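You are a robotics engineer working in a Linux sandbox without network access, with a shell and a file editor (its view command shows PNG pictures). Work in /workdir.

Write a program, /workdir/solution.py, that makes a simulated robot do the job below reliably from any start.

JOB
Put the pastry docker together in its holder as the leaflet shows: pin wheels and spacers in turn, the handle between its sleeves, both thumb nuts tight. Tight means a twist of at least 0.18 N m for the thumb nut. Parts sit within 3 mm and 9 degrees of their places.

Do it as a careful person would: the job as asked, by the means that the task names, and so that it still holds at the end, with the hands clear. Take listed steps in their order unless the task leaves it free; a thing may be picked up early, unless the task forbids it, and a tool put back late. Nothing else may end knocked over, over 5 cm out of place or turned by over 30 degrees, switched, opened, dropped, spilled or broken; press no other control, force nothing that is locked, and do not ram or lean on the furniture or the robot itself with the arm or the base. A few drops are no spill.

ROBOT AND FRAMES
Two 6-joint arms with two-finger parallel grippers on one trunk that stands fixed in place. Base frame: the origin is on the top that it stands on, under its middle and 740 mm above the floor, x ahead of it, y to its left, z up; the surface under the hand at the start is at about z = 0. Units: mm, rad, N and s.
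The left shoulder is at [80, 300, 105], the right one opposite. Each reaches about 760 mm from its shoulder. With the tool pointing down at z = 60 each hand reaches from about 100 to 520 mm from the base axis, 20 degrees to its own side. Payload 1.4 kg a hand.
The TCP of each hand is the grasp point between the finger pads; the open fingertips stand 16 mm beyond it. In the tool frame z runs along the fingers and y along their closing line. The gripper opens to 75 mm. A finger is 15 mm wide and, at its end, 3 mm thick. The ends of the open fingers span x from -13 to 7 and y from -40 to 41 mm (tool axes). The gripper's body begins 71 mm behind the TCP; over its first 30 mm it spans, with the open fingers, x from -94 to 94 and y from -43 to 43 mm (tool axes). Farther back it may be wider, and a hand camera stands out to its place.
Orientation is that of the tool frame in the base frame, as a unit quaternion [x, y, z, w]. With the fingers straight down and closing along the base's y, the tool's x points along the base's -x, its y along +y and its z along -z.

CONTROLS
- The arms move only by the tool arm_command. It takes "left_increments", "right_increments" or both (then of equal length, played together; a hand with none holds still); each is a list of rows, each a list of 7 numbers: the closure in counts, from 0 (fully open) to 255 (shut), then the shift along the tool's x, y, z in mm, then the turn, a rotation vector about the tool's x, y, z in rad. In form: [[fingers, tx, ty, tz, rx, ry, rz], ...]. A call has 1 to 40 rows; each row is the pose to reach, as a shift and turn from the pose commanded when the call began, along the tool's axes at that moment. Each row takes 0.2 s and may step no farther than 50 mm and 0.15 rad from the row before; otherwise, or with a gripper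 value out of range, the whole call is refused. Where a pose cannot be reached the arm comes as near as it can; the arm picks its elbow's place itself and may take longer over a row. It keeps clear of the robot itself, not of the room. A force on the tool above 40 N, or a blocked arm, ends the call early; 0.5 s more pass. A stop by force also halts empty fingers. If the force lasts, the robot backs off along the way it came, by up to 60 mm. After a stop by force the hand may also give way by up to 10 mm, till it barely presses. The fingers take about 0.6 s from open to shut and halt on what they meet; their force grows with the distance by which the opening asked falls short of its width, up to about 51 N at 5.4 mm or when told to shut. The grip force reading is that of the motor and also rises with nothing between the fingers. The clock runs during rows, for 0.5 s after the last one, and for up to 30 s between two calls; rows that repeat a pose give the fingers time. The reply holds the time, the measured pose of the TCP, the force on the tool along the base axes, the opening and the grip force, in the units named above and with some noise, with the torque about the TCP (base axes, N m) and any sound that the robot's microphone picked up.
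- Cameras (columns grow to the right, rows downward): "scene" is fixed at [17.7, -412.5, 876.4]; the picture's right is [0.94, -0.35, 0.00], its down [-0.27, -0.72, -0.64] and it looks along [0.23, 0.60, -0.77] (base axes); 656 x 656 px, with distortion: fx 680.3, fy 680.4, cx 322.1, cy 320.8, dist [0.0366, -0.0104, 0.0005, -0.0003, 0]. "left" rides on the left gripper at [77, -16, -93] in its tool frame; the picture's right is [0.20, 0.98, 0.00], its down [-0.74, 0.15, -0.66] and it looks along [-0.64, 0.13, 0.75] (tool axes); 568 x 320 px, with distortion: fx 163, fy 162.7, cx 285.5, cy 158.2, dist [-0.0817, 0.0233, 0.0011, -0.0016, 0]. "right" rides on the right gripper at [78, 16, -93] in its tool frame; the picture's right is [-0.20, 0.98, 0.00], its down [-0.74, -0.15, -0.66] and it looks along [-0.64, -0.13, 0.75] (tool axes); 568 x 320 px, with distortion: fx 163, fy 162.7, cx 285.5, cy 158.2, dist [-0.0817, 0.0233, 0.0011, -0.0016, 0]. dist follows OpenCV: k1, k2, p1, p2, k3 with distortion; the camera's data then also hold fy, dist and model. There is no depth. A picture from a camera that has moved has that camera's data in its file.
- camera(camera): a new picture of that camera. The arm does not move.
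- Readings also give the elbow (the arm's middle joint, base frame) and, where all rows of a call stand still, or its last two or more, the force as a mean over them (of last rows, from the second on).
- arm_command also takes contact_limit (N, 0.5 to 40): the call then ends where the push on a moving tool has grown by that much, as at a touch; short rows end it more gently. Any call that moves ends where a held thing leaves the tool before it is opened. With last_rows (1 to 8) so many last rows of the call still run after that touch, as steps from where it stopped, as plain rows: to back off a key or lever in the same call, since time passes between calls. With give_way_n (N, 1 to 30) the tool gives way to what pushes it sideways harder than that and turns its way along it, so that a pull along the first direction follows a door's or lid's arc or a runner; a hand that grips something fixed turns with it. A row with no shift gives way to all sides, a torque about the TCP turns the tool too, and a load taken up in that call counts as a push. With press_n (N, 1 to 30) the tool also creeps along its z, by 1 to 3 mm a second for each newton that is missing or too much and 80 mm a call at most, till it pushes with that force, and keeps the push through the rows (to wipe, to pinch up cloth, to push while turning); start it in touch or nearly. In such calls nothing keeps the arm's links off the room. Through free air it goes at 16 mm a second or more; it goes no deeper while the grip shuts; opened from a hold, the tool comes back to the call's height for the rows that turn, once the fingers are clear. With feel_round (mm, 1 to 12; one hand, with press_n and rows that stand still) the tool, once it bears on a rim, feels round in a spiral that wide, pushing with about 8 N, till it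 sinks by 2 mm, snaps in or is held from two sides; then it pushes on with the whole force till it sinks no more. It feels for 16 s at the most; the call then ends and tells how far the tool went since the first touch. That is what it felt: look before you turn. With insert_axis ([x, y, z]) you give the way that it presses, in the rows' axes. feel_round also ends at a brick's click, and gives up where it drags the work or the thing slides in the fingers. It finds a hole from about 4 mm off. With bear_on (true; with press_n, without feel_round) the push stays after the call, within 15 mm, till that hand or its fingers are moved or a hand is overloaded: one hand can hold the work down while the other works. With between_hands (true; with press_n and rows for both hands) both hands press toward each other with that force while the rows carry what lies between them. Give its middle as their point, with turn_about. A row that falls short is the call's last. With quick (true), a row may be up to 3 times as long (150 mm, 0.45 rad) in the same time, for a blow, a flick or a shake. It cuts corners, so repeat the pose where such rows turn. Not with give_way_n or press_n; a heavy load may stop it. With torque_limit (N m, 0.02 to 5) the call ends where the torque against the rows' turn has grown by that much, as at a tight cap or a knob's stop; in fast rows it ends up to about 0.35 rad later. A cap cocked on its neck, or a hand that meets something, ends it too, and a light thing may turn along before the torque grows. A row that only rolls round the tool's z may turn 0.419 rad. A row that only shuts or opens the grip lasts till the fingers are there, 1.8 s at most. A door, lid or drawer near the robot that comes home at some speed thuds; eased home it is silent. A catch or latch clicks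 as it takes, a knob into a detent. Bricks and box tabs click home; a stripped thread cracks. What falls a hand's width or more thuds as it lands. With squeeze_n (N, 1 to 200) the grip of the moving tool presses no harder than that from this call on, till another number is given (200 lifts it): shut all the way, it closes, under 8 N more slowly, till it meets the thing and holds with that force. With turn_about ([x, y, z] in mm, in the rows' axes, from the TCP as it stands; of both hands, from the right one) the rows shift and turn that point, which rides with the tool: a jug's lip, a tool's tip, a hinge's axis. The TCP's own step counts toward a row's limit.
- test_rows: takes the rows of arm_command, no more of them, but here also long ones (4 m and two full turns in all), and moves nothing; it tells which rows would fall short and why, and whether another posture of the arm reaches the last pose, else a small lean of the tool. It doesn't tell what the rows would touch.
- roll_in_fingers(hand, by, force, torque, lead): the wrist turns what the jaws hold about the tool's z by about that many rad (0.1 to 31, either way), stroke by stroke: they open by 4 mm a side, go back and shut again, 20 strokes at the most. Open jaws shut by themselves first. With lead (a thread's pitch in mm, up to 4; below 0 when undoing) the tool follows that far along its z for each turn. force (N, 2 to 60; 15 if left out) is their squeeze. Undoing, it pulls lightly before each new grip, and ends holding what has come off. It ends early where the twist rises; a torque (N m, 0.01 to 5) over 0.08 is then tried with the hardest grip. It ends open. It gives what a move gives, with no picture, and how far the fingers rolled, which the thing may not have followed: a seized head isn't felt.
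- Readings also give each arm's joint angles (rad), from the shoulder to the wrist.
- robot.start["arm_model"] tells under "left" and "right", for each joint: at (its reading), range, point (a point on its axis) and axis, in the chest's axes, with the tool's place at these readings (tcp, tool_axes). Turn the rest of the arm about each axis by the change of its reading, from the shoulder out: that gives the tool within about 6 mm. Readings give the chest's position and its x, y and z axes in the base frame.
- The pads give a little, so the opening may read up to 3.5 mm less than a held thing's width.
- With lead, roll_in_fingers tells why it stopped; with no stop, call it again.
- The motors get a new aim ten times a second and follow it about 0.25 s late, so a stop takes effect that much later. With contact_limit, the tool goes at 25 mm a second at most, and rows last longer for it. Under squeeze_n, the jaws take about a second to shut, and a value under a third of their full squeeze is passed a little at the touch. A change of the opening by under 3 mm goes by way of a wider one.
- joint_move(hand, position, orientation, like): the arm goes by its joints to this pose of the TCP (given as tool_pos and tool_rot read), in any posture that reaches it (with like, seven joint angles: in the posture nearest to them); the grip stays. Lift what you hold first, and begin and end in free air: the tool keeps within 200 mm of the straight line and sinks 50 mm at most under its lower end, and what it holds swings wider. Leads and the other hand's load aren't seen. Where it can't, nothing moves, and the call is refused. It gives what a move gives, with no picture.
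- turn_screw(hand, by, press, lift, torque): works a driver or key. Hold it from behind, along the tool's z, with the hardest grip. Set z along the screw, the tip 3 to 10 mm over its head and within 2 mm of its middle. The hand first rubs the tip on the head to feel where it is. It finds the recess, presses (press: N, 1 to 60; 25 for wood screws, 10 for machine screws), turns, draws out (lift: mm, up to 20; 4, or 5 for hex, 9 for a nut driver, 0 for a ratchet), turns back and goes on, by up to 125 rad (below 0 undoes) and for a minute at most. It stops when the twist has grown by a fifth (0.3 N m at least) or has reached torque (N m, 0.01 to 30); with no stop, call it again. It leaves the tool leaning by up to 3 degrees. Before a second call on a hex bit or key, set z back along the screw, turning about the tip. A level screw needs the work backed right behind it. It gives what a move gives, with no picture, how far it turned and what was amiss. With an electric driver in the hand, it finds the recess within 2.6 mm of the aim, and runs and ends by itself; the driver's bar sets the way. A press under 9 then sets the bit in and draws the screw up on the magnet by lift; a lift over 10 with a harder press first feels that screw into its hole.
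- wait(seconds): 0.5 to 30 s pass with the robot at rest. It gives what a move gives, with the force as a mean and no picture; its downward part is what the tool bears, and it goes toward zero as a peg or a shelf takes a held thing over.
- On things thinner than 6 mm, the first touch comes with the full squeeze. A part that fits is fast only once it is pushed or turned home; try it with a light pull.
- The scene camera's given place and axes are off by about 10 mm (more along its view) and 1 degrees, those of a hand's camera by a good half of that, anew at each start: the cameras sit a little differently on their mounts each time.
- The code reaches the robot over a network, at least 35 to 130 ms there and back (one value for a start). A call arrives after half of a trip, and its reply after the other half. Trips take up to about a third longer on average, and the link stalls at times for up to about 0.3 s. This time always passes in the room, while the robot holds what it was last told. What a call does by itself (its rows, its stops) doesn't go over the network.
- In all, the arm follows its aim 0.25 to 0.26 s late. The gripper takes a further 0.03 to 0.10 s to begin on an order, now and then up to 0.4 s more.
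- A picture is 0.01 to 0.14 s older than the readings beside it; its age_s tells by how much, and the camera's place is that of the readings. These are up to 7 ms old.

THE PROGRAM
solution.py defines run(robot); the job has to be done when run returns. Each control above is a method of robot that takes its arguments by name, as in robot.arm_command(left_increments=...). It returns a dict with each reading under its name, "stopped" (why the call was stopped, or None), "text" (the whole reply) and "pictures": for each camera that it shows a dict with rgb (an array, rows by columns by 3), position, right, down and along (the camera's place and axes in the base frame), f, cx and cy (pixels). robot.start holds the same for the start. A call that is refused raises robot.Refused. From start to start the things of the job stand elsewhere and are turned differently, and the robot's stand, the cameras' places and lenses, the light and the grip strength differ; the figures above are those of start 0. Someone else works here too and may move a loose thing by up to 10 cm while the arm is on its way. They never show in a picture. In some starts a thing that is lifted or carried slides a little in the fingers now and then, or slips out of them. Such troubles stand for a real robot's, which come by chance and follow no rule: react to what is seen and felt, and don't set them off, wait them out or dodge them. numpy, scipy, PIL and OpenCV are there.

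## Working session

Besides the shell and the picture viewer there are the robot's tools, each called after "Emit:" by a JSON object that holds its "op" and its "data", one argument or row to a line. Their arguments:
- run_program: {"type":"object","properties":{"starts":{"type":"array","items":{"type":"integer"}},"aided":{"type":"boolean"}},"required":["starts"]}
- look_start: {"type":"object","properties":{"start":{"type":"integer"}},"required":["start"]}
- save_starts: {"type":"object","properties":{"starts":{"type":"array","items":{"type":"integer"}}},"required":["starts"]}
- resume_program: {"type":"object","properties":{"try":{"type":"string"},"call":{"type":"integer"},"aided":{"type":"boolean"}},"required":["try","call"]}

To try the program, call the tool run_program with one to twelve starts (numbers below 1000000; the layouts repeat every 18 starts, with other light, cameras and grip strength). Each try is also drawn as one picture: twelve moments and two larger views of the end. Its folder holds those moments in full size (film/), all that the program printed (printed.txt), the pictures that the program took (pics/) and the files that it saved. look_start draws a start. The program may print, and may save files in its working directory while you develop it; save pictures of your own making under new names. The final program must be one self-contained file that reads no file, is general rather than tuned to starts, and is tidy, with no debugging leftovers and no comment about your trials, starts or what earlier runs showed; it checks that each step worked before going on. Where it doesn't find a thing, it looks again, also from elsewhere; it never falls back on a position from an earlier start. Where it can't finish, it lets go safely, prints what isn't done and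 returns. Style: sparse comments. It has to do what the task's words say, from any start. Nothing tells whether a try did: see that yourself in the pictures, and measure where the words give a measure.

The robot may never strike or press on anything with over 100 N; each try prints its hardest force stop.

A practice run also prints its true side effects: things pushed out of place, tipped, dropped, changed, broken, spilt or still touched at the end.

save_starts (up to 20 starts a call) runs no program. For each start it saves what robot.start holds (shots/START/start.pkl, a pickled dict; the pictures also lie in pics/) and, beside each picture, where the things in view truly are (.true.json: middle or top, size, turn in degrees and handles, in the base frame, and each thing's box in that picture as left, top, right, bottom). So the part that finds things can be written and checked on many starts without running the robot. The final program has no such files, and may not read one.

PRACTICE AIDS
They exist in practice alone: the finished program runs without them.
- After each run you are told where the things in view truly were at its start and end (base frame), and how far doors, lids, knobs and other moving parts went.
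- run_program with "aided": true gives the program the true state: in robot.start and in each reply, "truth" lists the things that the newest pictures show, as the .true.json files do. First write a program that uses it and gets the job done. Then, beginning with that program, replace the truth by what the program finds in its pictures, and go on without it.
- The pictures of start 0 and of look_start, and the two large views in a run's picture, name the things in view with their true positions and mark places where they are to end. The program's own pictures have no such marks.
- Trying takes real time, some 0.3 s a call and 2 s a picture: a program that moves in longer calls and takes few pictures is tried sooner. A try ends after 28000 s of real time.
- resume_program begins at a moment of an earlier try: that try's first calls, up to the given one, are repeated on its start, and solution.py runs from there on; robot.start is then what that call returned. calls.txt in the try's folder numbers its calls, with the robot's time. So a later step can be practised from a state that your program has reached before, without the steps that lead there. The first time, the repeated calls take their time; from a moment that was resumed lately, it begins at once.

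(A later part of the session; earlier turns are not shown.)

View /workdir/v/a.png

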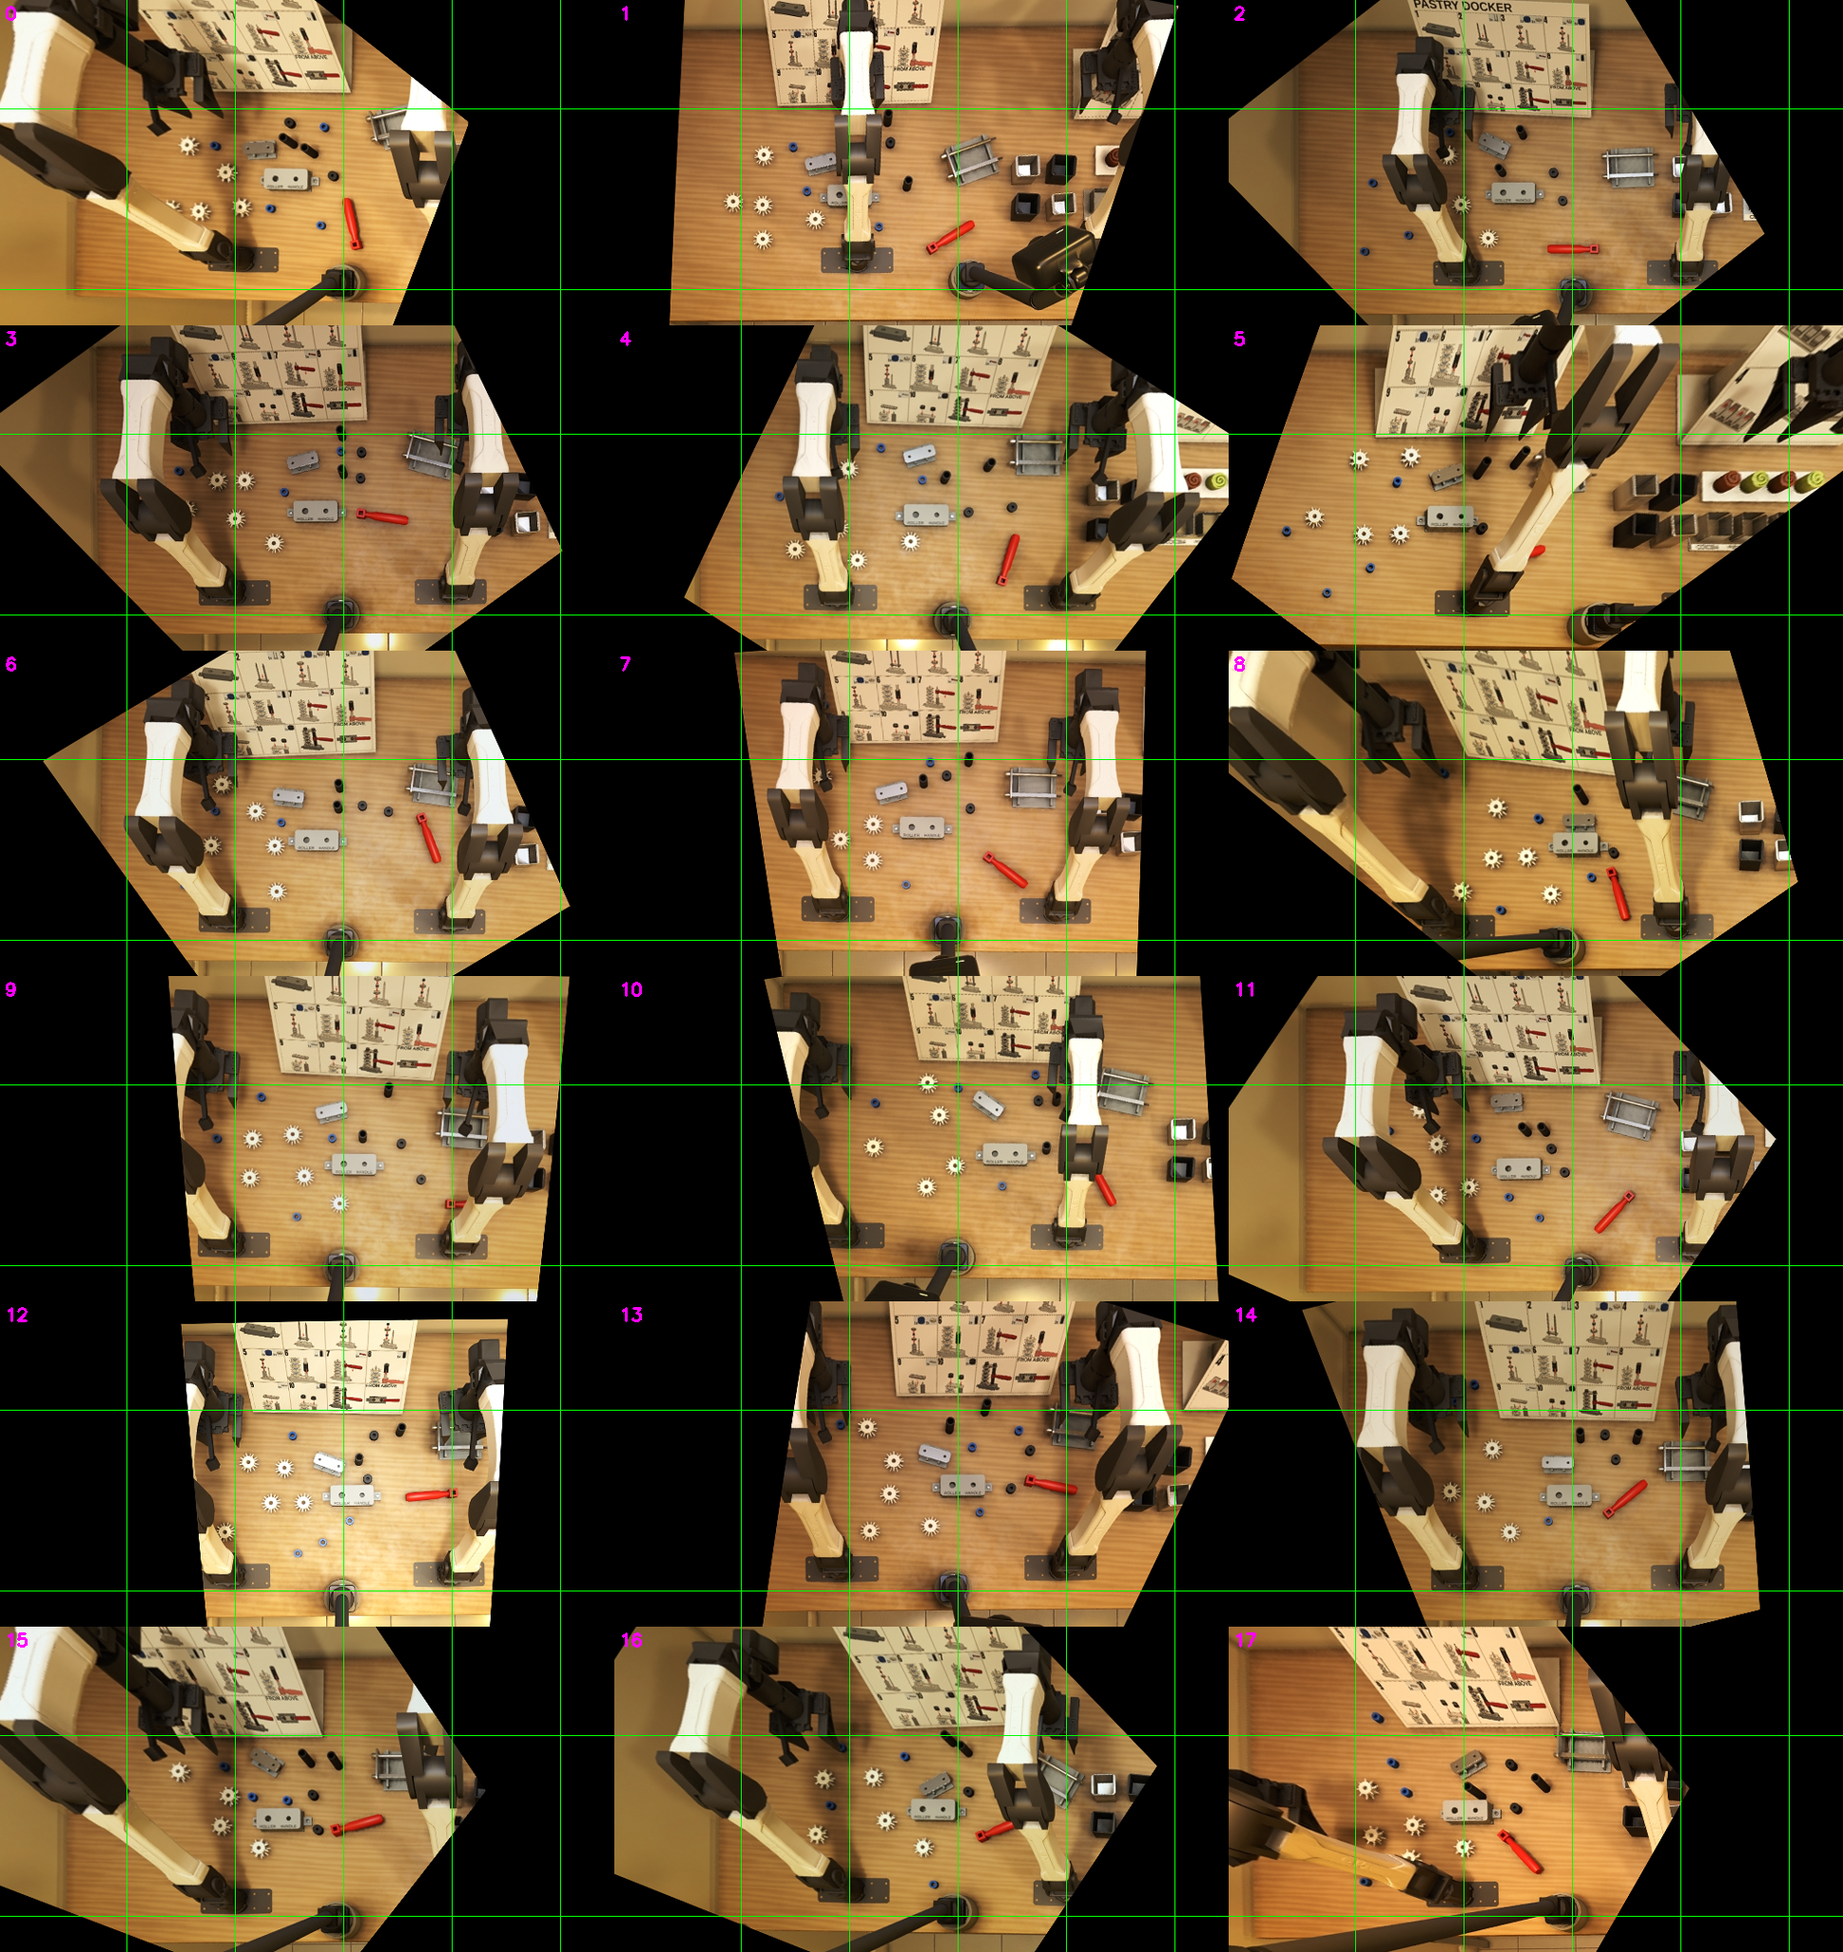

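```bash
cd /workdir; ls; ls dev runs; wc -l dev/*.py; cat dev/kin0.py; cat dev/arm1.py
```

```text
dev
pics
runs
shots
solution.py
start0
v
dev:
D4.pkl
G.pkl
__pycache__
arm1.py
ba.py
ba0.pkl
ba1.pkl
ba2.py
cal1.py
cal12.pkl
cal2.py
cal3.py
cal4.py
crops.py
e1.py
e10.py
e11.py
e12.py
e13.py
e14.py
e2.py
e3.py
e4.py
e5.py
e6.py
e7.py
e8.py
e9.py
fing0.py
fing1.py
kin0.py
lay.py
mont.py
ortho0.py
p1.py
p2.py
p3.py
p4.py
probe_lib.py
vis0.py

runs:
002_start1
003_start12
004_start12
005_start12
006_start12
006_start9
007_start12
008_start12
009_start12
010_start12
011_start12
012_start12
013_start12
014_start12
015_start12
016_start12
017_start12
018_start12
019_start12
020_start12
021_start12
   82 dev/arm1.py
   73 dev/ba.py
   57 dev/ba2.py
   20 dev/cal1.py
   44 dev/cal2.py
   31 dev/cal3.py
   58 dev/cal4.py
   17 dev/crops.py
   24 dev/e1.py
   10 dev/e10.py
   20 dev/e11.py
   29 dev/e12.py
   17 dev/e13.py
   17 dev/e14.py
   14 dev/e2.py
   10 dev/e3.py
   18 dev/e4.py
   20 dev/e5.py
   30 dev/e6.py
   14 dev/e7.py
   32 dev/e8.py
   11 dev/e9.py
   19 dev/fing0.py
   16 dev/fing1.py
   32 dev/kin0.py
    8 dev/lay.py
   23 dev/mont.py
   16 dev/ortho0.py
   31 dev/p1.py
   18 dev/p2.py
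   25 dev/p3.py
   22 dev/p4.py
   57 dev/probe_lib.py
  107 dev/vis0.py
 1022 total
import numpy as np
from scipy.spatial.transform import Rotation as Ro
def rot(v):
    v=np.asarray(v,float); a=np.sqrt(v@v)
    if a<1e-12: return np.eye(3)
    x,y,z=v/a; K=np.array([[0,-z,y],[z,0,-x],[-y,x,0]])
    return np.eye(3)+np.sin(a)*K+(1-np.cos(a))*K@K
def rv(R): return Ro.from_matrix(R).as_rotvec()
class Kin:
    def __init__(s,m,chest):
        k=[0,1,3,4,5,6]
        s.q0=np.array(m['at'])[k]; s.lo,s.hi=np.array(m['range'])[k].T
        s.pt=np.array(m['point'])[k]+chest; a=np.array(m['axis'])[k]; s.ax=a/np.linalg.norm(a,axis=1)[:,None]
        s.tcp=np.array(m['tcp'])+chest; s.R=Ro.from_matrix(np.array(m['tool_axes']).T).as_matrix()
    def fk(s,q,jac=False):
        R=np.eye(3);t=np.zeros(3);P=[];A=[]
        for i in range(6):
            P.append(R@s.pt[i]+t);A.append(R@s.ax[i])
            Ri=rot(s.ax[i]*(q[i]-s.q0[i])); t=t+R@(s.pt[i]-Ri@s.pt[i]); R=R@Ri
        p=R@s.tcp+t
        if jac:
            P=np.array(P);A=np.array(A)
            return p,R@s.R,np.vstack([np.cross(A,p-P).T,A.T])
        return p,R@s.R
    def ik(s,p,R,q=None):
        q=s.q0.copy() if q is None else q.copy()
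        for i in range(60):
            a,A,J=s.fk(q,True); e=np.r_[p-a,rv(R@A.T)*200]; J[3:]*=200
            if np.abs(e).max()<.02: return q
            d=np.linalg.solve(J.T@J+25*np.eye(6),J.T@e); q=q+d*min(1,.4/np.abs(d).max())
        return None
    def margin(s,q): return -9 if q is None else np.minimum(q-s.lo,s.hi-q).min()
import os
os.environ['OMP_NUM_THREADS']='1'; os.environ['OPENBLAS_NUM_THREADS']='1'
import numpy as np, pickle, time, sys, json
sys.path.insert(0,'/workdir/dev')
from kin0 import *
from vis0 import pose,inv,apply,twist,yawed
np.set_printoptions(precision=1,suppress=True,linewidth=200)
DOWN=np.diag([-1.,1,-1])
def Rz(a): return rot([0,0,np.radians(a)])
def Ry(a): return rot([0,np.radians(a),0])
def Rx(a): return rot([np.radians(a),0,0])
def aim(az,tilt): return Rz(az)@Ry(-tilt)@DOWN
def up(T,d): return pose(d if np.ndim(d) else [0,0,d])@T
class Arm:
    def __init__(s,bot,h):
        s.b=bot; s.h=h; s.K=Kin(bot.model[h],np.array([0,0,105.])); s.grip=0
        s.mount,c=pickle.load(open('/workdir/dev/cal12.pkl','rb'))[h]; s.dq=c[:6]
        s.B=pose(s.K.pt[0])@twist(np.r_[c[8:11],c[6:8],0])@pose(-s.K.pt[0])
        s.grip=255 if bot.last[h+'_finger_force']>5 else int(np.clip((75-bot.last[h+'_grip_width'])*3.4,0,255))
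    def rd(s,k): return np.array(s.b.last[s.h+'_'+k])
    @property
    def q(s): return s.rd('joint angles')[[0,1,3,4,5,6]]
    def read(s): return pose(s.rd('tool_pos'),Ro.from_quat(s.rd('tool_rot')).as_matrix())
    def qq(s):
        T=s.read(); q=s.K.ik(T[:3,3],T[:3,:3],s.q); return s.q if q is None else q
    def true(s,q=None): return s.B@pose(*s.K.fk((s.qq() if q is None else q)+s.dq))
    def solve(s,T,q=None):
        T=inv(s.B)@T; q=s.K.ik(T[:3,3],T[:3,:3],(s.q if q is None else q)+s.dq)
        return None if q is None else q-s.dq
    def az(s,p): return np.degrees(np.arctan2(p[1]-s.K.pt[0][1],p[0]-s.K.pt[0][0]))
    def play(s,Ts,hold=0,**k):
        A=inv(s.read()); rows=[[s.grip,*map(float,(A@T)[:3,3]),*map(float,rv((A@T)[:3,:3]))] for T in Ts]
        return s.b.call('arm_command',**{s.h+'_increments':rows+rows[-1:]*hold},**k)
    def go(s,T,grip=None,step=35,hold=1,joint=False,gain=1,say=True,**k):
        if grip is not None: s.grip=grip
        q0=s.qq(); T0=s.true(q0); q1=s.solve(T)
        if s.K.margin(q1)<.005: q1=s.solve(T,s.K.q0)
        if s.K.margin(q1)<.005: raise Exception(f'UNREACHABLE {T[:3,3]} {q1}')
        d=(T[:3,3]-T0[:3,3])*gain; w=rv(T0[:3,:3].T@T[:3,:3])*gain
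        n=max(1,int(np.ceil(max(np.linalg.norm(d)/step,np.linalg.norm(w)/.12)))); Q=[q0]
        for i in range(n):
            Q.append(s.solve(pose(T0[:3,3]+d*(i+1)/n,T0[:3,:3]@rot(w*(i+1)/n)),Q[-1]))
            if s.K.margin(Q[-1])<.003: joint=True; break
        if joint: n=min(39,int(n*1.4)+1); Q=[q0+(q1-q0)*i/n for i in range(n+1)]
        r=s.play([pose(*s.K.fk(q)) for q in Q[1:]],hold,**k)
        if say: s.say(T)
        return r
    def settle(s,T,tol=.5,n=4):
        for i in range(n):
            if np.abs(s.true()[:3,3]-T[:3,3]).max()<tol: break
            s.go(T,hold=0,gain=.7,say=False)
        s.say(T)
    def rel(s,ds,grip=None,hold=0,**k):
        if grip is not None: s.grip=grip
        R=s.true()[:3,:3]; rows=[[s.grip,*map(float,R.T@np.array(d[:3],float)),*map(float,R.T@np.array(d[3:6] if len(d)>3 else [0,0,0.]))] for d in ds]
        r=s.b.call('arm_command',**{s.h+'_increments':rows+rows[-1:]*hold},**k); s.say(); return r
    def hand(s,g,**k): return s.rel([[0,0,0]],grip=g,**k)
    def say(s,T=None):
        r=s.b.last; A=s.true()
        ex=[l for l in r['text'].split('\n') if not l.startswith(('time:','left_','right_','chest ')) and 'joints allow' not in l] or ''
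        print(f"#{len(s.b.log)-1} t{r['time']:.0f}",s.h[0],A[:3,3],'' if T is None else f'e{A[:3,3]-T[:3,3]}','F',s.rd('contact_force'),'w',s.rd('grip_width'),s.rd('finger_force'),ex)
class Bot:
    def __init__(s,robot):
        s.r=robot; s.last=robot.start; s.log=[('start',{},robot.start)]
        s.model=pickle.load(open('/workdir/shots/12/start.pkl','rb'))['arm_model']
        s.L=Arm(s,'left'); s.R=Arm(s,'right')
    def call(s,name,**k):
        r=getattr(s.r,name)(**k); s.log.append((name,k,r))
        if 'left_tool_pos' in r: s.last=r
        return r
    def cam(s,c): return s.call('camera',camera=c)['pictures'][c]
    def things(s,name,near=None,rad=60):
        return [t for t in s.log[-1][2]['truth'] if t['name']==name and (near is None or np.hypot(*(np.array(t['centre'][:2])-near[:2]))<rad)]
    def tell(s,name,near=None):
        for t in s.things(name,near): print('   ',name,t['centre'],t['yaw'],t['tilt'])
    def save(s): pickle.dump(s.log,open('log.pkl','wb'))
def main(f):
    def run(robot):
        b=Bot(robot)
        try: f(b)
        finally: b.save()
    return run
```

```bash
cd /workdir; cat dev/vis0.py; cat dev/ba.py; cat dev/cal4.py
```

```text
import numpy as np, cv2
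from kin0 import rot, rv
def pose(p=(0,0,0),R=None):
    T=np.eye(4); T[:3,3]=p
    if R is not None: T[:3,:3]=R
    return T
def inv(T): return pose(-T[:3,:3].T@T[:3,3],T[:3,:3].T)
def apply(T,P): return P@T[:3,:3].T+T[:3,3]
def twist(x): return pose(x[:3],rot(x[3:6]))
def yawed(p,a): return pose(p,rot([0,0,a]))
class View:
    def __init__(s,pic):
        s.rgb=pic['rgb']; s.img=cv2.GaussianBlur(pic['rgb'].astype(np.float32),(0,0),.5)
        R=np.array([pic['right'],pic['down'],pic['along']]).T; u,_,v=np.linalg.svd(R)
        s.T=pose(pic['position'],u@v); s.f=np.array([pic['f'],pic.get('fy',pic['f'])]); s.c=np.array([pic['cx'],pic['cy']]); s.dist=np.array(pic['dist'],float)
        s.h,s.w=s.img.shape[:2]; s.free=np.ones((s.h,s.w),bool); s.free[:3]=s.free[-3:]=False; s.free[:,:3]=s.free[:,-3:]=False
    def project(s,P):
        z=np.maximum(P[...,2],1e-3); x=np.clip(P[...,0]/z,-9,9); y=np.clip(P[...,1]/z,-9,9); k1,k2,p1,p2,k3=s.dist
        r=x*x+y*y; g=1+r*(k1+r*(k2+r*k3))
        return np.stack([x*g+2*p1*x*y+p2*(r+2*x*x),y*g+p1*(r+2*y*y)+2*p2*x*y],-1)*s.f+s.c
    def rays(s,uv):
        uv=np.asarray(uv,float); K=np.array([[s.f[0],0,s.c[0]],[0,s.f[1],s.c[1]],[0,0,1]])
        n=cv2.undistortPointsIter(uv.reshape(-1,1,2),K,s.dist,None,None,(3,40,1e-6)).reshape(uv.shape)
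        return np.concatenate([n,np.ones(uv.shape[:-1]+(1,))],-1)
    def sees(s,uv):
        i=np.clip(np.round(uv),0,[s.w-1,s.h-1]).astype(int); return s.free[i[...,1],i[...,0]]
    def sample(s,uv,img=None):
        uv=uv.astype(np.float32); return cv2.remap(s.img if img is None else img,uv[...,0],uv[...,1],cv2.INTER_CUBIC,borderMode=cv2.BORDER_REPLICATE)
def circle(d,n=32,c=(0,0),a0=0):
    a=np.arange(n)*2*np.pi/n+a0; return np.c_[np.cos(a),np.sin(a)]*d/2+c
def rect(a,b,r=0,c=(0,0)):
    if not r: return np.array([[a,-b],[a,b],[-a,b],[-a,-b]])/2+c
    o=[]
    for k,(i,j) in enumerate([(1,1),(-1,1),(-1,-1),(1,-1)]):
        t=(k+np.linspace(0,1,6))*np.pi/2; o.append(np.c_[np.cos(t),np.sin(t)]*r+[i*(a/2-r),j*(b/2-r)])
    return np.vstack(o)+c
class Model:
    def __init__(s,step=2.):
        s.step=step; s.E=np.zeros((0,14)); s.solids=[]
    def _edge(s,a,b,n1,n2,sharp,tag,n=None):
        L=np.linalg.norm(b-a); n=n or max(1,int(round(L/s.step))); t=(np.arange(n)+.5)[:,None]/n
        return np.c_[a+t*(b-a),np.tile(np.r_[(b-a)/L,n1,n2,sharp,tag],(n,1))]
    def prism(s,o,z0,z1,T=np.eye(4),top=None,ends=(1,1),sides=1,tag=0):
        A=apply(T,np.c_[o,np.full(len(o),z0)]); B=apply(T,np.c_[o if top is None else top,np.full(len(o),z1)])
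        A2=np.roll(A,-1,0);B2=np.roll(B,-1,0); N=np.cross(A2-A,B-A); N/=np.linalg.norm(N,axis=1)[:,None]; z=T[:3,2]; E=[s.E]
        for i in range(len(o)):
            if ends[0]: E.append(s._edge(A[i],A2[i],N[i],-z,ends[0]==1,tag))
            if ends[1]: E.append(s._edge(B[i],B2[i],N[i],z,ends[1]==1,tag))
            if sides: E.append(s._edge(A[i],B[i],N[i],N[i-1],sides==1 and N[i]@N[i-1]<.5,tag))
        s.E=np.vstack(E); NN=np.vstack([N,-z,z]); s.solids.append((NN,np.r_[(N*A).sum(1),-z@A[0],z@B[0]])); return s
    def line(s,o,z,T=np.eye(4),tag=0,up=1):
        A=apply(T,np.c_[o,np.full(len(o),z)]); n=T[:3,2]*up
        s.E=np.vstack([s.E]+[s._edge(A[i],A[(i+1)%len(o)],n,n,1,tag) for i in range(len(o))]); return s
    def add(s,m,T=np.eye(4),edges=True):
        R=T[:3,:3]
        if edges:
            E=m.E.copy(); E[:,:3]=apply(T,E[:,:3])
            for k in(3,6,9): E[:,k:k+3]=E[:,k:k+3]@R.T
            s.E=np.vstack([s.E,E])
        s.solids+=[(N@R.T,d+N@R.T@T[:3,3]) for N,d in m.solids]; return s
    def hides(s,P,eye,eps=.25):
        D=eye-P; out=np.zeros(len(P),bool)
        for N,d in s.solids:
            a=D@N.T; b=d-eps-P@N.T
            with np.errstate(divide='ignore',invalid='ignore'): t=b/a
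            out|=np.maximum(np.where(a<0,t,0).max(1),0)<np.minimum(np.where(a>=0,t,1).min(1),1)
        return out
    def visible(s,eye):
        E=s.E; D=eye-E[:,:3]; D/=np.linalg.norm(D,axis=1)[:,None]
        a=(D*E[:,6:9]).sum(1); b=(D*E[:,9:12]).sum(1)
        i=np.flatnonzero((a*b<0)|((E[:,12]>0)&(np.minimum(a,b)>.1)))
        return i[~s.hides(E[i,:3],eye)]
def outline(view,m,T,idx=None):
    """T: model to camera"""
    if idx is None: idx=m.visible(inv(T)[:3,3])
    P=apply(T,m.E[idx,:3]); uv=view.project(P); t=view.project(P+.05*m.E[idx,3:6]@T[:3,:3].T)-uv
    t/=np.linalg.norm(t,axis=1)[:,None]+1e-9; k=view.sees(uv)&(P[:,2]>15)
    return idx[k],uv[k],np.c_[t[k,1],-t[k,0]]
def profile(view,uv,n,r,img=None):
    o=np.arange(-r-1,r+1.01,.5); I=view.sample(uv[:,None]+o[None,:,None]*n[:,None],img)
    G=I[:,2:]-I[:,:-2]
    return o[1:-1],(np.sqrt((G*G).sum(2)) if G.ndim==3 else np.abs(G))
def peaks(o,G,at,sig,floor=6):
    a,b,c=G[:,:-2],G[:,1:-1],G[:,2:]; pk=(b>=a)&(b>c)&(b>floor)
    x=o[1:-1]+.25*(a-c)/np.minimum(a-2*b+c,-1e-6)*pk
    sc=pk*np.minimum(b,60)**.7*np.exp(-.5*((x-at[:,None])/sig)**2); j=sc.argmax(1); k=np.arange(len(G))
    return x[k,j],np.where(sc[k,j]>1e-3,np.minimum(b[k,j]/30,1),0)
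def draw(view,items,k=3,box=None):
    im=cv2.resize(view.rgb[:,:,::-1],None,fx=k,fy=k,interpolation=cv2.INTER_CUBIC)
    for m,T,*col in items:
        _,uv,_=outline(view,m,T)
        for u in (uv+.5)*k-.5: im[int(round(u[1])),int(round(u[0]))]=col[0] if col else (0,255,0)
    return im if box is None else im[max(0,int(box[1]*k)):int(box[3]*k),max(0,int(box[0]*k)):int(box[2]*k)]
def fit(view,m,T,radii=(10,6,3,2,1.5),sig=(20,20,20,.2,.2,.2),basis=None):
    """refines T (model to camera); twist applied in the camera frame"""
    x=np.zeros(6); T0=T; W=1/np.array(sig)**2
    for r in radii:
        T=twist(x)@T0; idx,uv,n=outline(view,m,T)
        if len(idx)<10: return T,0,None
        o,G=profile(view,uv,n,np.ceil(r*1.5)); P=m.E[idx,:3]
        f=lambda x:((view.project(apply(twist(x)@T0,P))-uv)*n).sum(1)
        J=np.array([(f(x+e)-f(x))/e.max() for e in np.diag([.01]*3+[1e-4]*3)]).T; at=np.zeros(len(P)); 
        for it in range(5):
            d,w=peaks(o,G,at,r*.7); e=d-at; w=w/(1+(e/(r*.3))**2)**2/(.3*r)**2
            H=J.T@(J*w[:,None])+np.diag(W); x=x+np.linalg.solve(H,J.T@(w*e)-W*x); at=f(x)
    good=(np.abs(e)<.7)&(w>0)
    return twist(x)@T0,good.mean(),np.linalg.inv(H)
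import pickle,sys,json,glob
from vis0 import *
from kin0 import *
from mont import mont
import vis0
np.set_printoptions(precision=2,suppress=True,linewidth=200)
things=json.load(open('../shots/12/pics/000_scene.true.json'))['things']
class FModel(Model):
    rec=None; pos=0; mode=None
    def _edge(s,a,b,n1,n2,sharp,tag,n=None):
        if FModel.mode=='rec':
            n=max(1,int(round(np.linalg.norm(b-a)/s.step))); FModel.rec.append(n)
        elif FModel.mode=='play': n=FModel.rec[FModel.pos]; FModel.pos+=1
        return Model._edge(s,a,b,n1,n2,sharp,tag,n)
def ring(D,d,h,n=32): return FModel().prism(circle(D,n),0,h).line(circle(d,16),h)
ALONGX=pose(R=rot([0,np.pi/2,0]))
def wheel(P):
    m=FModel().prism(circle(P['w_D'],32),0,14).line(circle(P['w_d'],16),14)
    for k in range(16):
        T=yawed([0,0,7+P['w_z']*(1 if k%2 else -1)],k*np.pi/8)@ALONGX
        m.prism(circle(P['w_p0'],8),P['w_D']/2,P['w_R'],T,top=circle(P['w_p1'],8),ends=(0,2),sides=2)
    return m
def plate(P): return FModel().prism(rect(86,30,P['p_r']),0,5).line(circle(P['p_d'],12,(P['p_s']/2,0)),5).line(circle(P['p_d'],12,(-P['p_s']/2,0)),5)
def holder(P):
    m=FModel().prism(rect(P['h_L'],P['h_W'],P['h_r']),3,P['h_H'],ends=(0,1)).prism(rect(P['h_L'],P['h_W']),0,P['h_t'],ends=(2,1))
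    m.line(circle(P['h_d1'],20,(-P['h_s']/2+P['h_o'],P['h_oy'])),P['h_H']).line(circle(P['h_d2'],20,(P['h_s']/2+P['h_o'],P['h_oy'])),P['h_H'])
    m.prism(rect(P['h_tL'],P['h_tW']),0,P['h_t'],ends=(2,1))
    return m
def frame(P):
    m=FModel().prism(rect(86,30,P['p_r']),0,5); s=P['f_s']/2
    m.prism(circle(P['f_d'],24,(-s,0)),5,P['f_l']).prism(rect(P['f_a'],P['f_a'],0,(s,0)),5,P['f_l'])
    for x,d in((-s,P['f_d1']),(s,P['f_d2'])):
        m.prism(circle(P['f_sd'],16,(x,0)),P['f_l'],P['f_top'],ends=(0,1))
        m.prism(circle(d,20,(x,0)),-P['f_fl'],0,ends=(2,1))
        m.prism(circle(d*P['f_k'],20,(x,0)),-P['f_bot'],-P['f_fl'],top=circle(d,20,(x,0)),ends=(2,2))
    return m
def handle(P):
    m=FModel().prism(rect(P['g_a'],P['g_b']),0,P['g_h']).line(rect(P['g_d'],P['g_d']),P['g_h']); T=pose([0,0,P['g_z']])@ALONGX
    xs=[P['g_a']/2,P['g_x1'],P['g_x2'],P['g_x3'],P['g_x4'],P['g_x5']]; ds=[P['g_d0'],P['g_d1'],P['g_d2'],P['g_d3'],P['g_d4'],P['g_d5']]
    for i in range(5): m.prism(circle(ds[i],24),xs[i],xs[i+1],T,top=circle(ds[i+1],24),ends=(0,2 if i==4 else 0),sides=2)
    return m
P=dict(s_D=22,s_d=11,l_D=23,l_d=17,n_D=26,n_d=7,w_D=32,w_d=11,w_z=3,w_p0=4,w_p1=2.5,w_R=27,p_r=8,p_d=7,p_s=55,h_L=116,h_W=54,h_r=6,h_H=24,h_t=3,h_d1=16,h_d2=13,h_s=55,h_o=0,h_oy=0,h_tL=160,h_tW=22,
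 f_s=55,f_d=10,f_a=11,f_l=128,f_sd=6,f_top=144,f_d1=14,f_d2=11.5,f_fl=10,f_k=.55,f_bot=14,
 g_a=24,g_b=24,g_h=22,g_d=12,g_z=12,g_x1=25,g_x2=45,g_x3=90,g_x4=122,g_x5=130,g_d0=15,g_d1=16,g_d2=22,g_d3=25,g_d4=23,g_d5=17)
BUILD={'spacer ring':('s',lambda P:ring(P['s_D'],P['s_d'],12)),'long sleeve':('l',lambda P:ring(P['l_D'],P['l_d'],48)),'thumb nut':('n',lambda P:ring(P['n_D'],P['n_d'],14,12)),
 'pin wheel':('w',wheel),'cheek plate':('p',plate),'holder':('h',holder),'docker frame':('fp',frame),'docker handle':('g',handle)}
OBJ=[]
for t in things:
    T=yawed([*t['centre'][:2],0],np.radians(t['yaw'])); n=t['name']
    if n=='cheek plate': T[2,3]=13
    if n=='docker handle': T=T@pose([-59,0,0])
    if n=='docker frame': T=yawed(t['centre'],np.radians(t['yaw']))@pose(R=rot([-np.pi/2,0,0]))@pose([0,0,-65])
    OBJ.append([n,T,T.copy()])
T=yawed([277,-29,0],-np.pi/2); OBJ.append(['holder',T,T.copy()])
def loadviews(run,cams=('left','right')):
    L=pickle.load(open(glob.glob(f'/workdir/runs/{run:03d}_*')[0]+'/log.pkl','rb')); out=[]; last=L[0][2]
    for i,(n,k,r) in enumerate(L):
        if 'left_tool_pos' in r: last=r
        if n=='camera' and k['camera'] in cams:
            h=k['camera']; v=View(r['pictures'][h]); v.i=(run,i); v.hand=h; v.q=np.array(last[h+'_joint angles'])[[0,1,3,4,5,6]]; v.width=last[h+'_grip_width']
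            v.tool=pose(last[h+'_tool_pos'],Ro.from_quat(last[h+'_tool_rot']).as_matrix()); v.F=np.r_[last[h+'_contact_force'],last[h+'_wrist_torque']]; v.truth=r.get('truth'); out.append(v)
    return out,L
if __name__=='__main__':
    D=pickle.load(open('D4.pkl','rb')); V,L=loadviews(4); V+=[v for v in loadviews(5)[0] if v.i[1]>30]
    K={h:Kin(L[0][2]['arm_model'][h],np.array([0,0,105.])) for h in D}
    X={'left':np.r_[np.radians([-0.47,0.11,0.3,1.05,1.15,-3.53]),5.94,0.31,-0.54,np.radians([-0.39,0.64,0.33])],'right':np.r_[np.radians([0.22,0.77,-0.2,-0.87,-0.46,-3.02]),5.45,4.32,-10.93,np.radians([-0.33,0.8,-1.93])]}
    for v in V:
        h=v.hand; x=X[h]; v.free=D[h][0].free; v.est=pose(*K[h].fk(v.q+x[:6]))@inv(pose(*K[h].fk(v.q)))@v.T@twist(x[6:]); v.prior=v.est.copy()
    pickle.dump((V,P,OBJ),open('ba0.pkl','wb'))
    W=Model()
    for n,T,_ in OBJ: W.add(BUILD[n][1](P),T)
    ims=[draw(v,[(W,inv(v.est))],3,(130,0,450,200)) for v in V if v.i in[(5,42),(5,78),(5,130),(5,150),(5,166),(4,34)]]
    mont(ims,'../v/a.png',2,1); print([v.i[1] for v in V if v.i[0]==5])
import os; os.environ['OMP_NUM_THREADS']='1'; os.environ['OPENBLAS_NUM_THREADS']='1'
from ba import *
V,P,OBJ=pickle.load(open('ba1.pkl','rb'))
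LL={r:pickle.load(open(glob.glob(f'/workdir/runs/{r:03d}_*')[0]+'/log.pkl','rb')) for r in(4,5)}
S=LL[4][0][2]; K={h:Kin(S['arm_model'][h],np.array([0,0,105.])) for h in('left','right')}
def hat(v): return np.array([[0,-v[2],v[1]],[v[2],0,-v[0]],[-v[1],v[0],0]])
def chain(K,q,E):
    T=np.eye(4);F=[]
    for i in range(6):
        T=T@pose(K.pt[i]); F.append(T); T=T@twist(E[i])@pose(R=rot(K.ax[i]*(q[i]-K.q0[i])))@pose(-K.pt[i])
    return T@pose(K.tcp,K.R),F
def grav(K,q):
    T,F=chain(K,q,np.zeros((6,6))); Pp=[f[:3,3] for f in F]; p=T[:3,3]
    c=[Pp[1],(Pp[1]+Pp[2])/2,(Pp[2]+Pp[3])/2,Pp[4],Pp[5],(Pp[5]+p)/2]; m=[0,1.4,1.,.45,.35,.7]
    return np.array([F[i][:3,:3].T@sum(np.cross(c[j]-Pp[i],[0,0,-9.81*m[j]]) for j in range(i,6)) for i in range(6)])/1000
res={}
for h in K:
    k=K[h]; W=[v for v in V if v.hand==h and v.n>150]
    for v in W:
        L=LL[v.i[0]]; qs=[np.array(r[h+'_joint angles'])[[0,1,3,4,5,6]] for n,_,r in L[:v.i[1]] if 'left_tool_pos' in r]
        v.dq=np.tanh((qs[-1]-qs[-2])/.005); v.g=grav(k,v.q); v.Ai=inv(pose(*k.fk(v.q)))@v.T
        v.C=np.linalg.inv(v.info+np.eye(6)*1e-3)*9+np.diag([.3**2]*3+[.001**2]*3); v.Wt=np.linalg.inv(np.linalg.cholesky(v.C))
    M0=np.mean([v.Ai for v in W],0); u,_,vt=np.linalg.svd(M0[:3,:3]); M0[:3,:3]=u@vt
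    def basis(v,use):
        B=[];sg=[]
        def add(j,vec,s): b=np.zeros((6,6)); b[j]=vec; B.append(b); sg.append(s)
        for j in range(6): add(j,np.r_[0,0,0,k.ax[j]],.05)
        if 'tilt' in use:
            for a in(3,4): add(0,np.eye(6)[a],.02)
        if 'pos' in use:
            for a in range(3): add(0,np.eye(6)[a],3)
        if 'comp' in use:
            for j in range(1,6): add(j,np.r_[0,0,0,k.ax[j]]*(v.g[j]@k.ax[j]),.01)
        if 'gbl' in use:
            for j in range(3,6): add(j,np.r_[0,0,0,k.ax[j]]*np.tanh(v.g[j]@k.ax[j]/.03),.01)
        if 'bl' in use:
            for j in range(6): add(j,np.r_[0,0,0,k.ax[j]]*v.dq[j],.01)
        if 'geo' in use:
            for j in range(1,6):
                for a in range(6): add(j,np.eye(6)[a],1 if a<3 else .005)
        if 'scale' in use:
            for j in range(6): add(j,np.r_[0,0,0,k.ax[j]]*(v.q[j]-k.q0[j]),.01)
        return np.array(B),np.r_[[10]*3,[.03]*3,sg]
    for use in[(),('tilt',),('tilt','pos'),('tilt','pos','bl'),('tilt','pos','bl','comp'),('tilt','pos','bl','gbl'),('tilt','pos','bl','geo'),('tilt','pos','bl','scale'),('bl','geo','comp','scale')]:
        for v in W: v.B,sg=basis(v,use)
        x=np.zeros(len(sg))
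        for it in range(6):
            H=np.diag(1/sg**2); g=-x/sg**2; ee=[]; chi=[]
            for v in W:
                T,F=chain(k,v.q,np.tensordot(x[6:],v.B,1)); C=T@M0@twist(x[:6]); E=inv(C)@v.est; e=np.r_[E[:3,3],rv(E[:3,:3])]; J=np.zeros((6,len(x))); J[:,:6]=np.eye(6)
                for j in range(6):
                    A=inv(C)@F[j]; R=A[:3,:3]; Ad=np.block([[R,hat(A[:3,3])@R],[np.zeros((3,3)),R]]); J[:,6:]+=Ad@v.B[:,j].T
                r=v.Wt@e; J=v.Wt@J; w=1/(1+r@r/12); H+=w*J.T@J; g+=w*J.T@r; ee.append(e); chi.append(r@r)
            x=x+np.linalg.solve(H,g)
        ee=np.array(ee); print(h,use,'chi %.1f'%np.median(chi),np.median(np.abs(ee[:,:3]),0)*1.48,np.degrees(np.median(np.abs(ee[:,3:]),0))*1.48)
        print('     mount',x[:3],np.degrees(x[3:6]),'rest',np.where(sg[6:]>.5,x[6:],np.degrees(x[6:]))[:24])
        if use==('tilt','pos','bl'): res[h]=(M0@twist(x[:6]),x[6:17])
pickle.dump(res,open('cal12.pkl','wb')); print(res)
```

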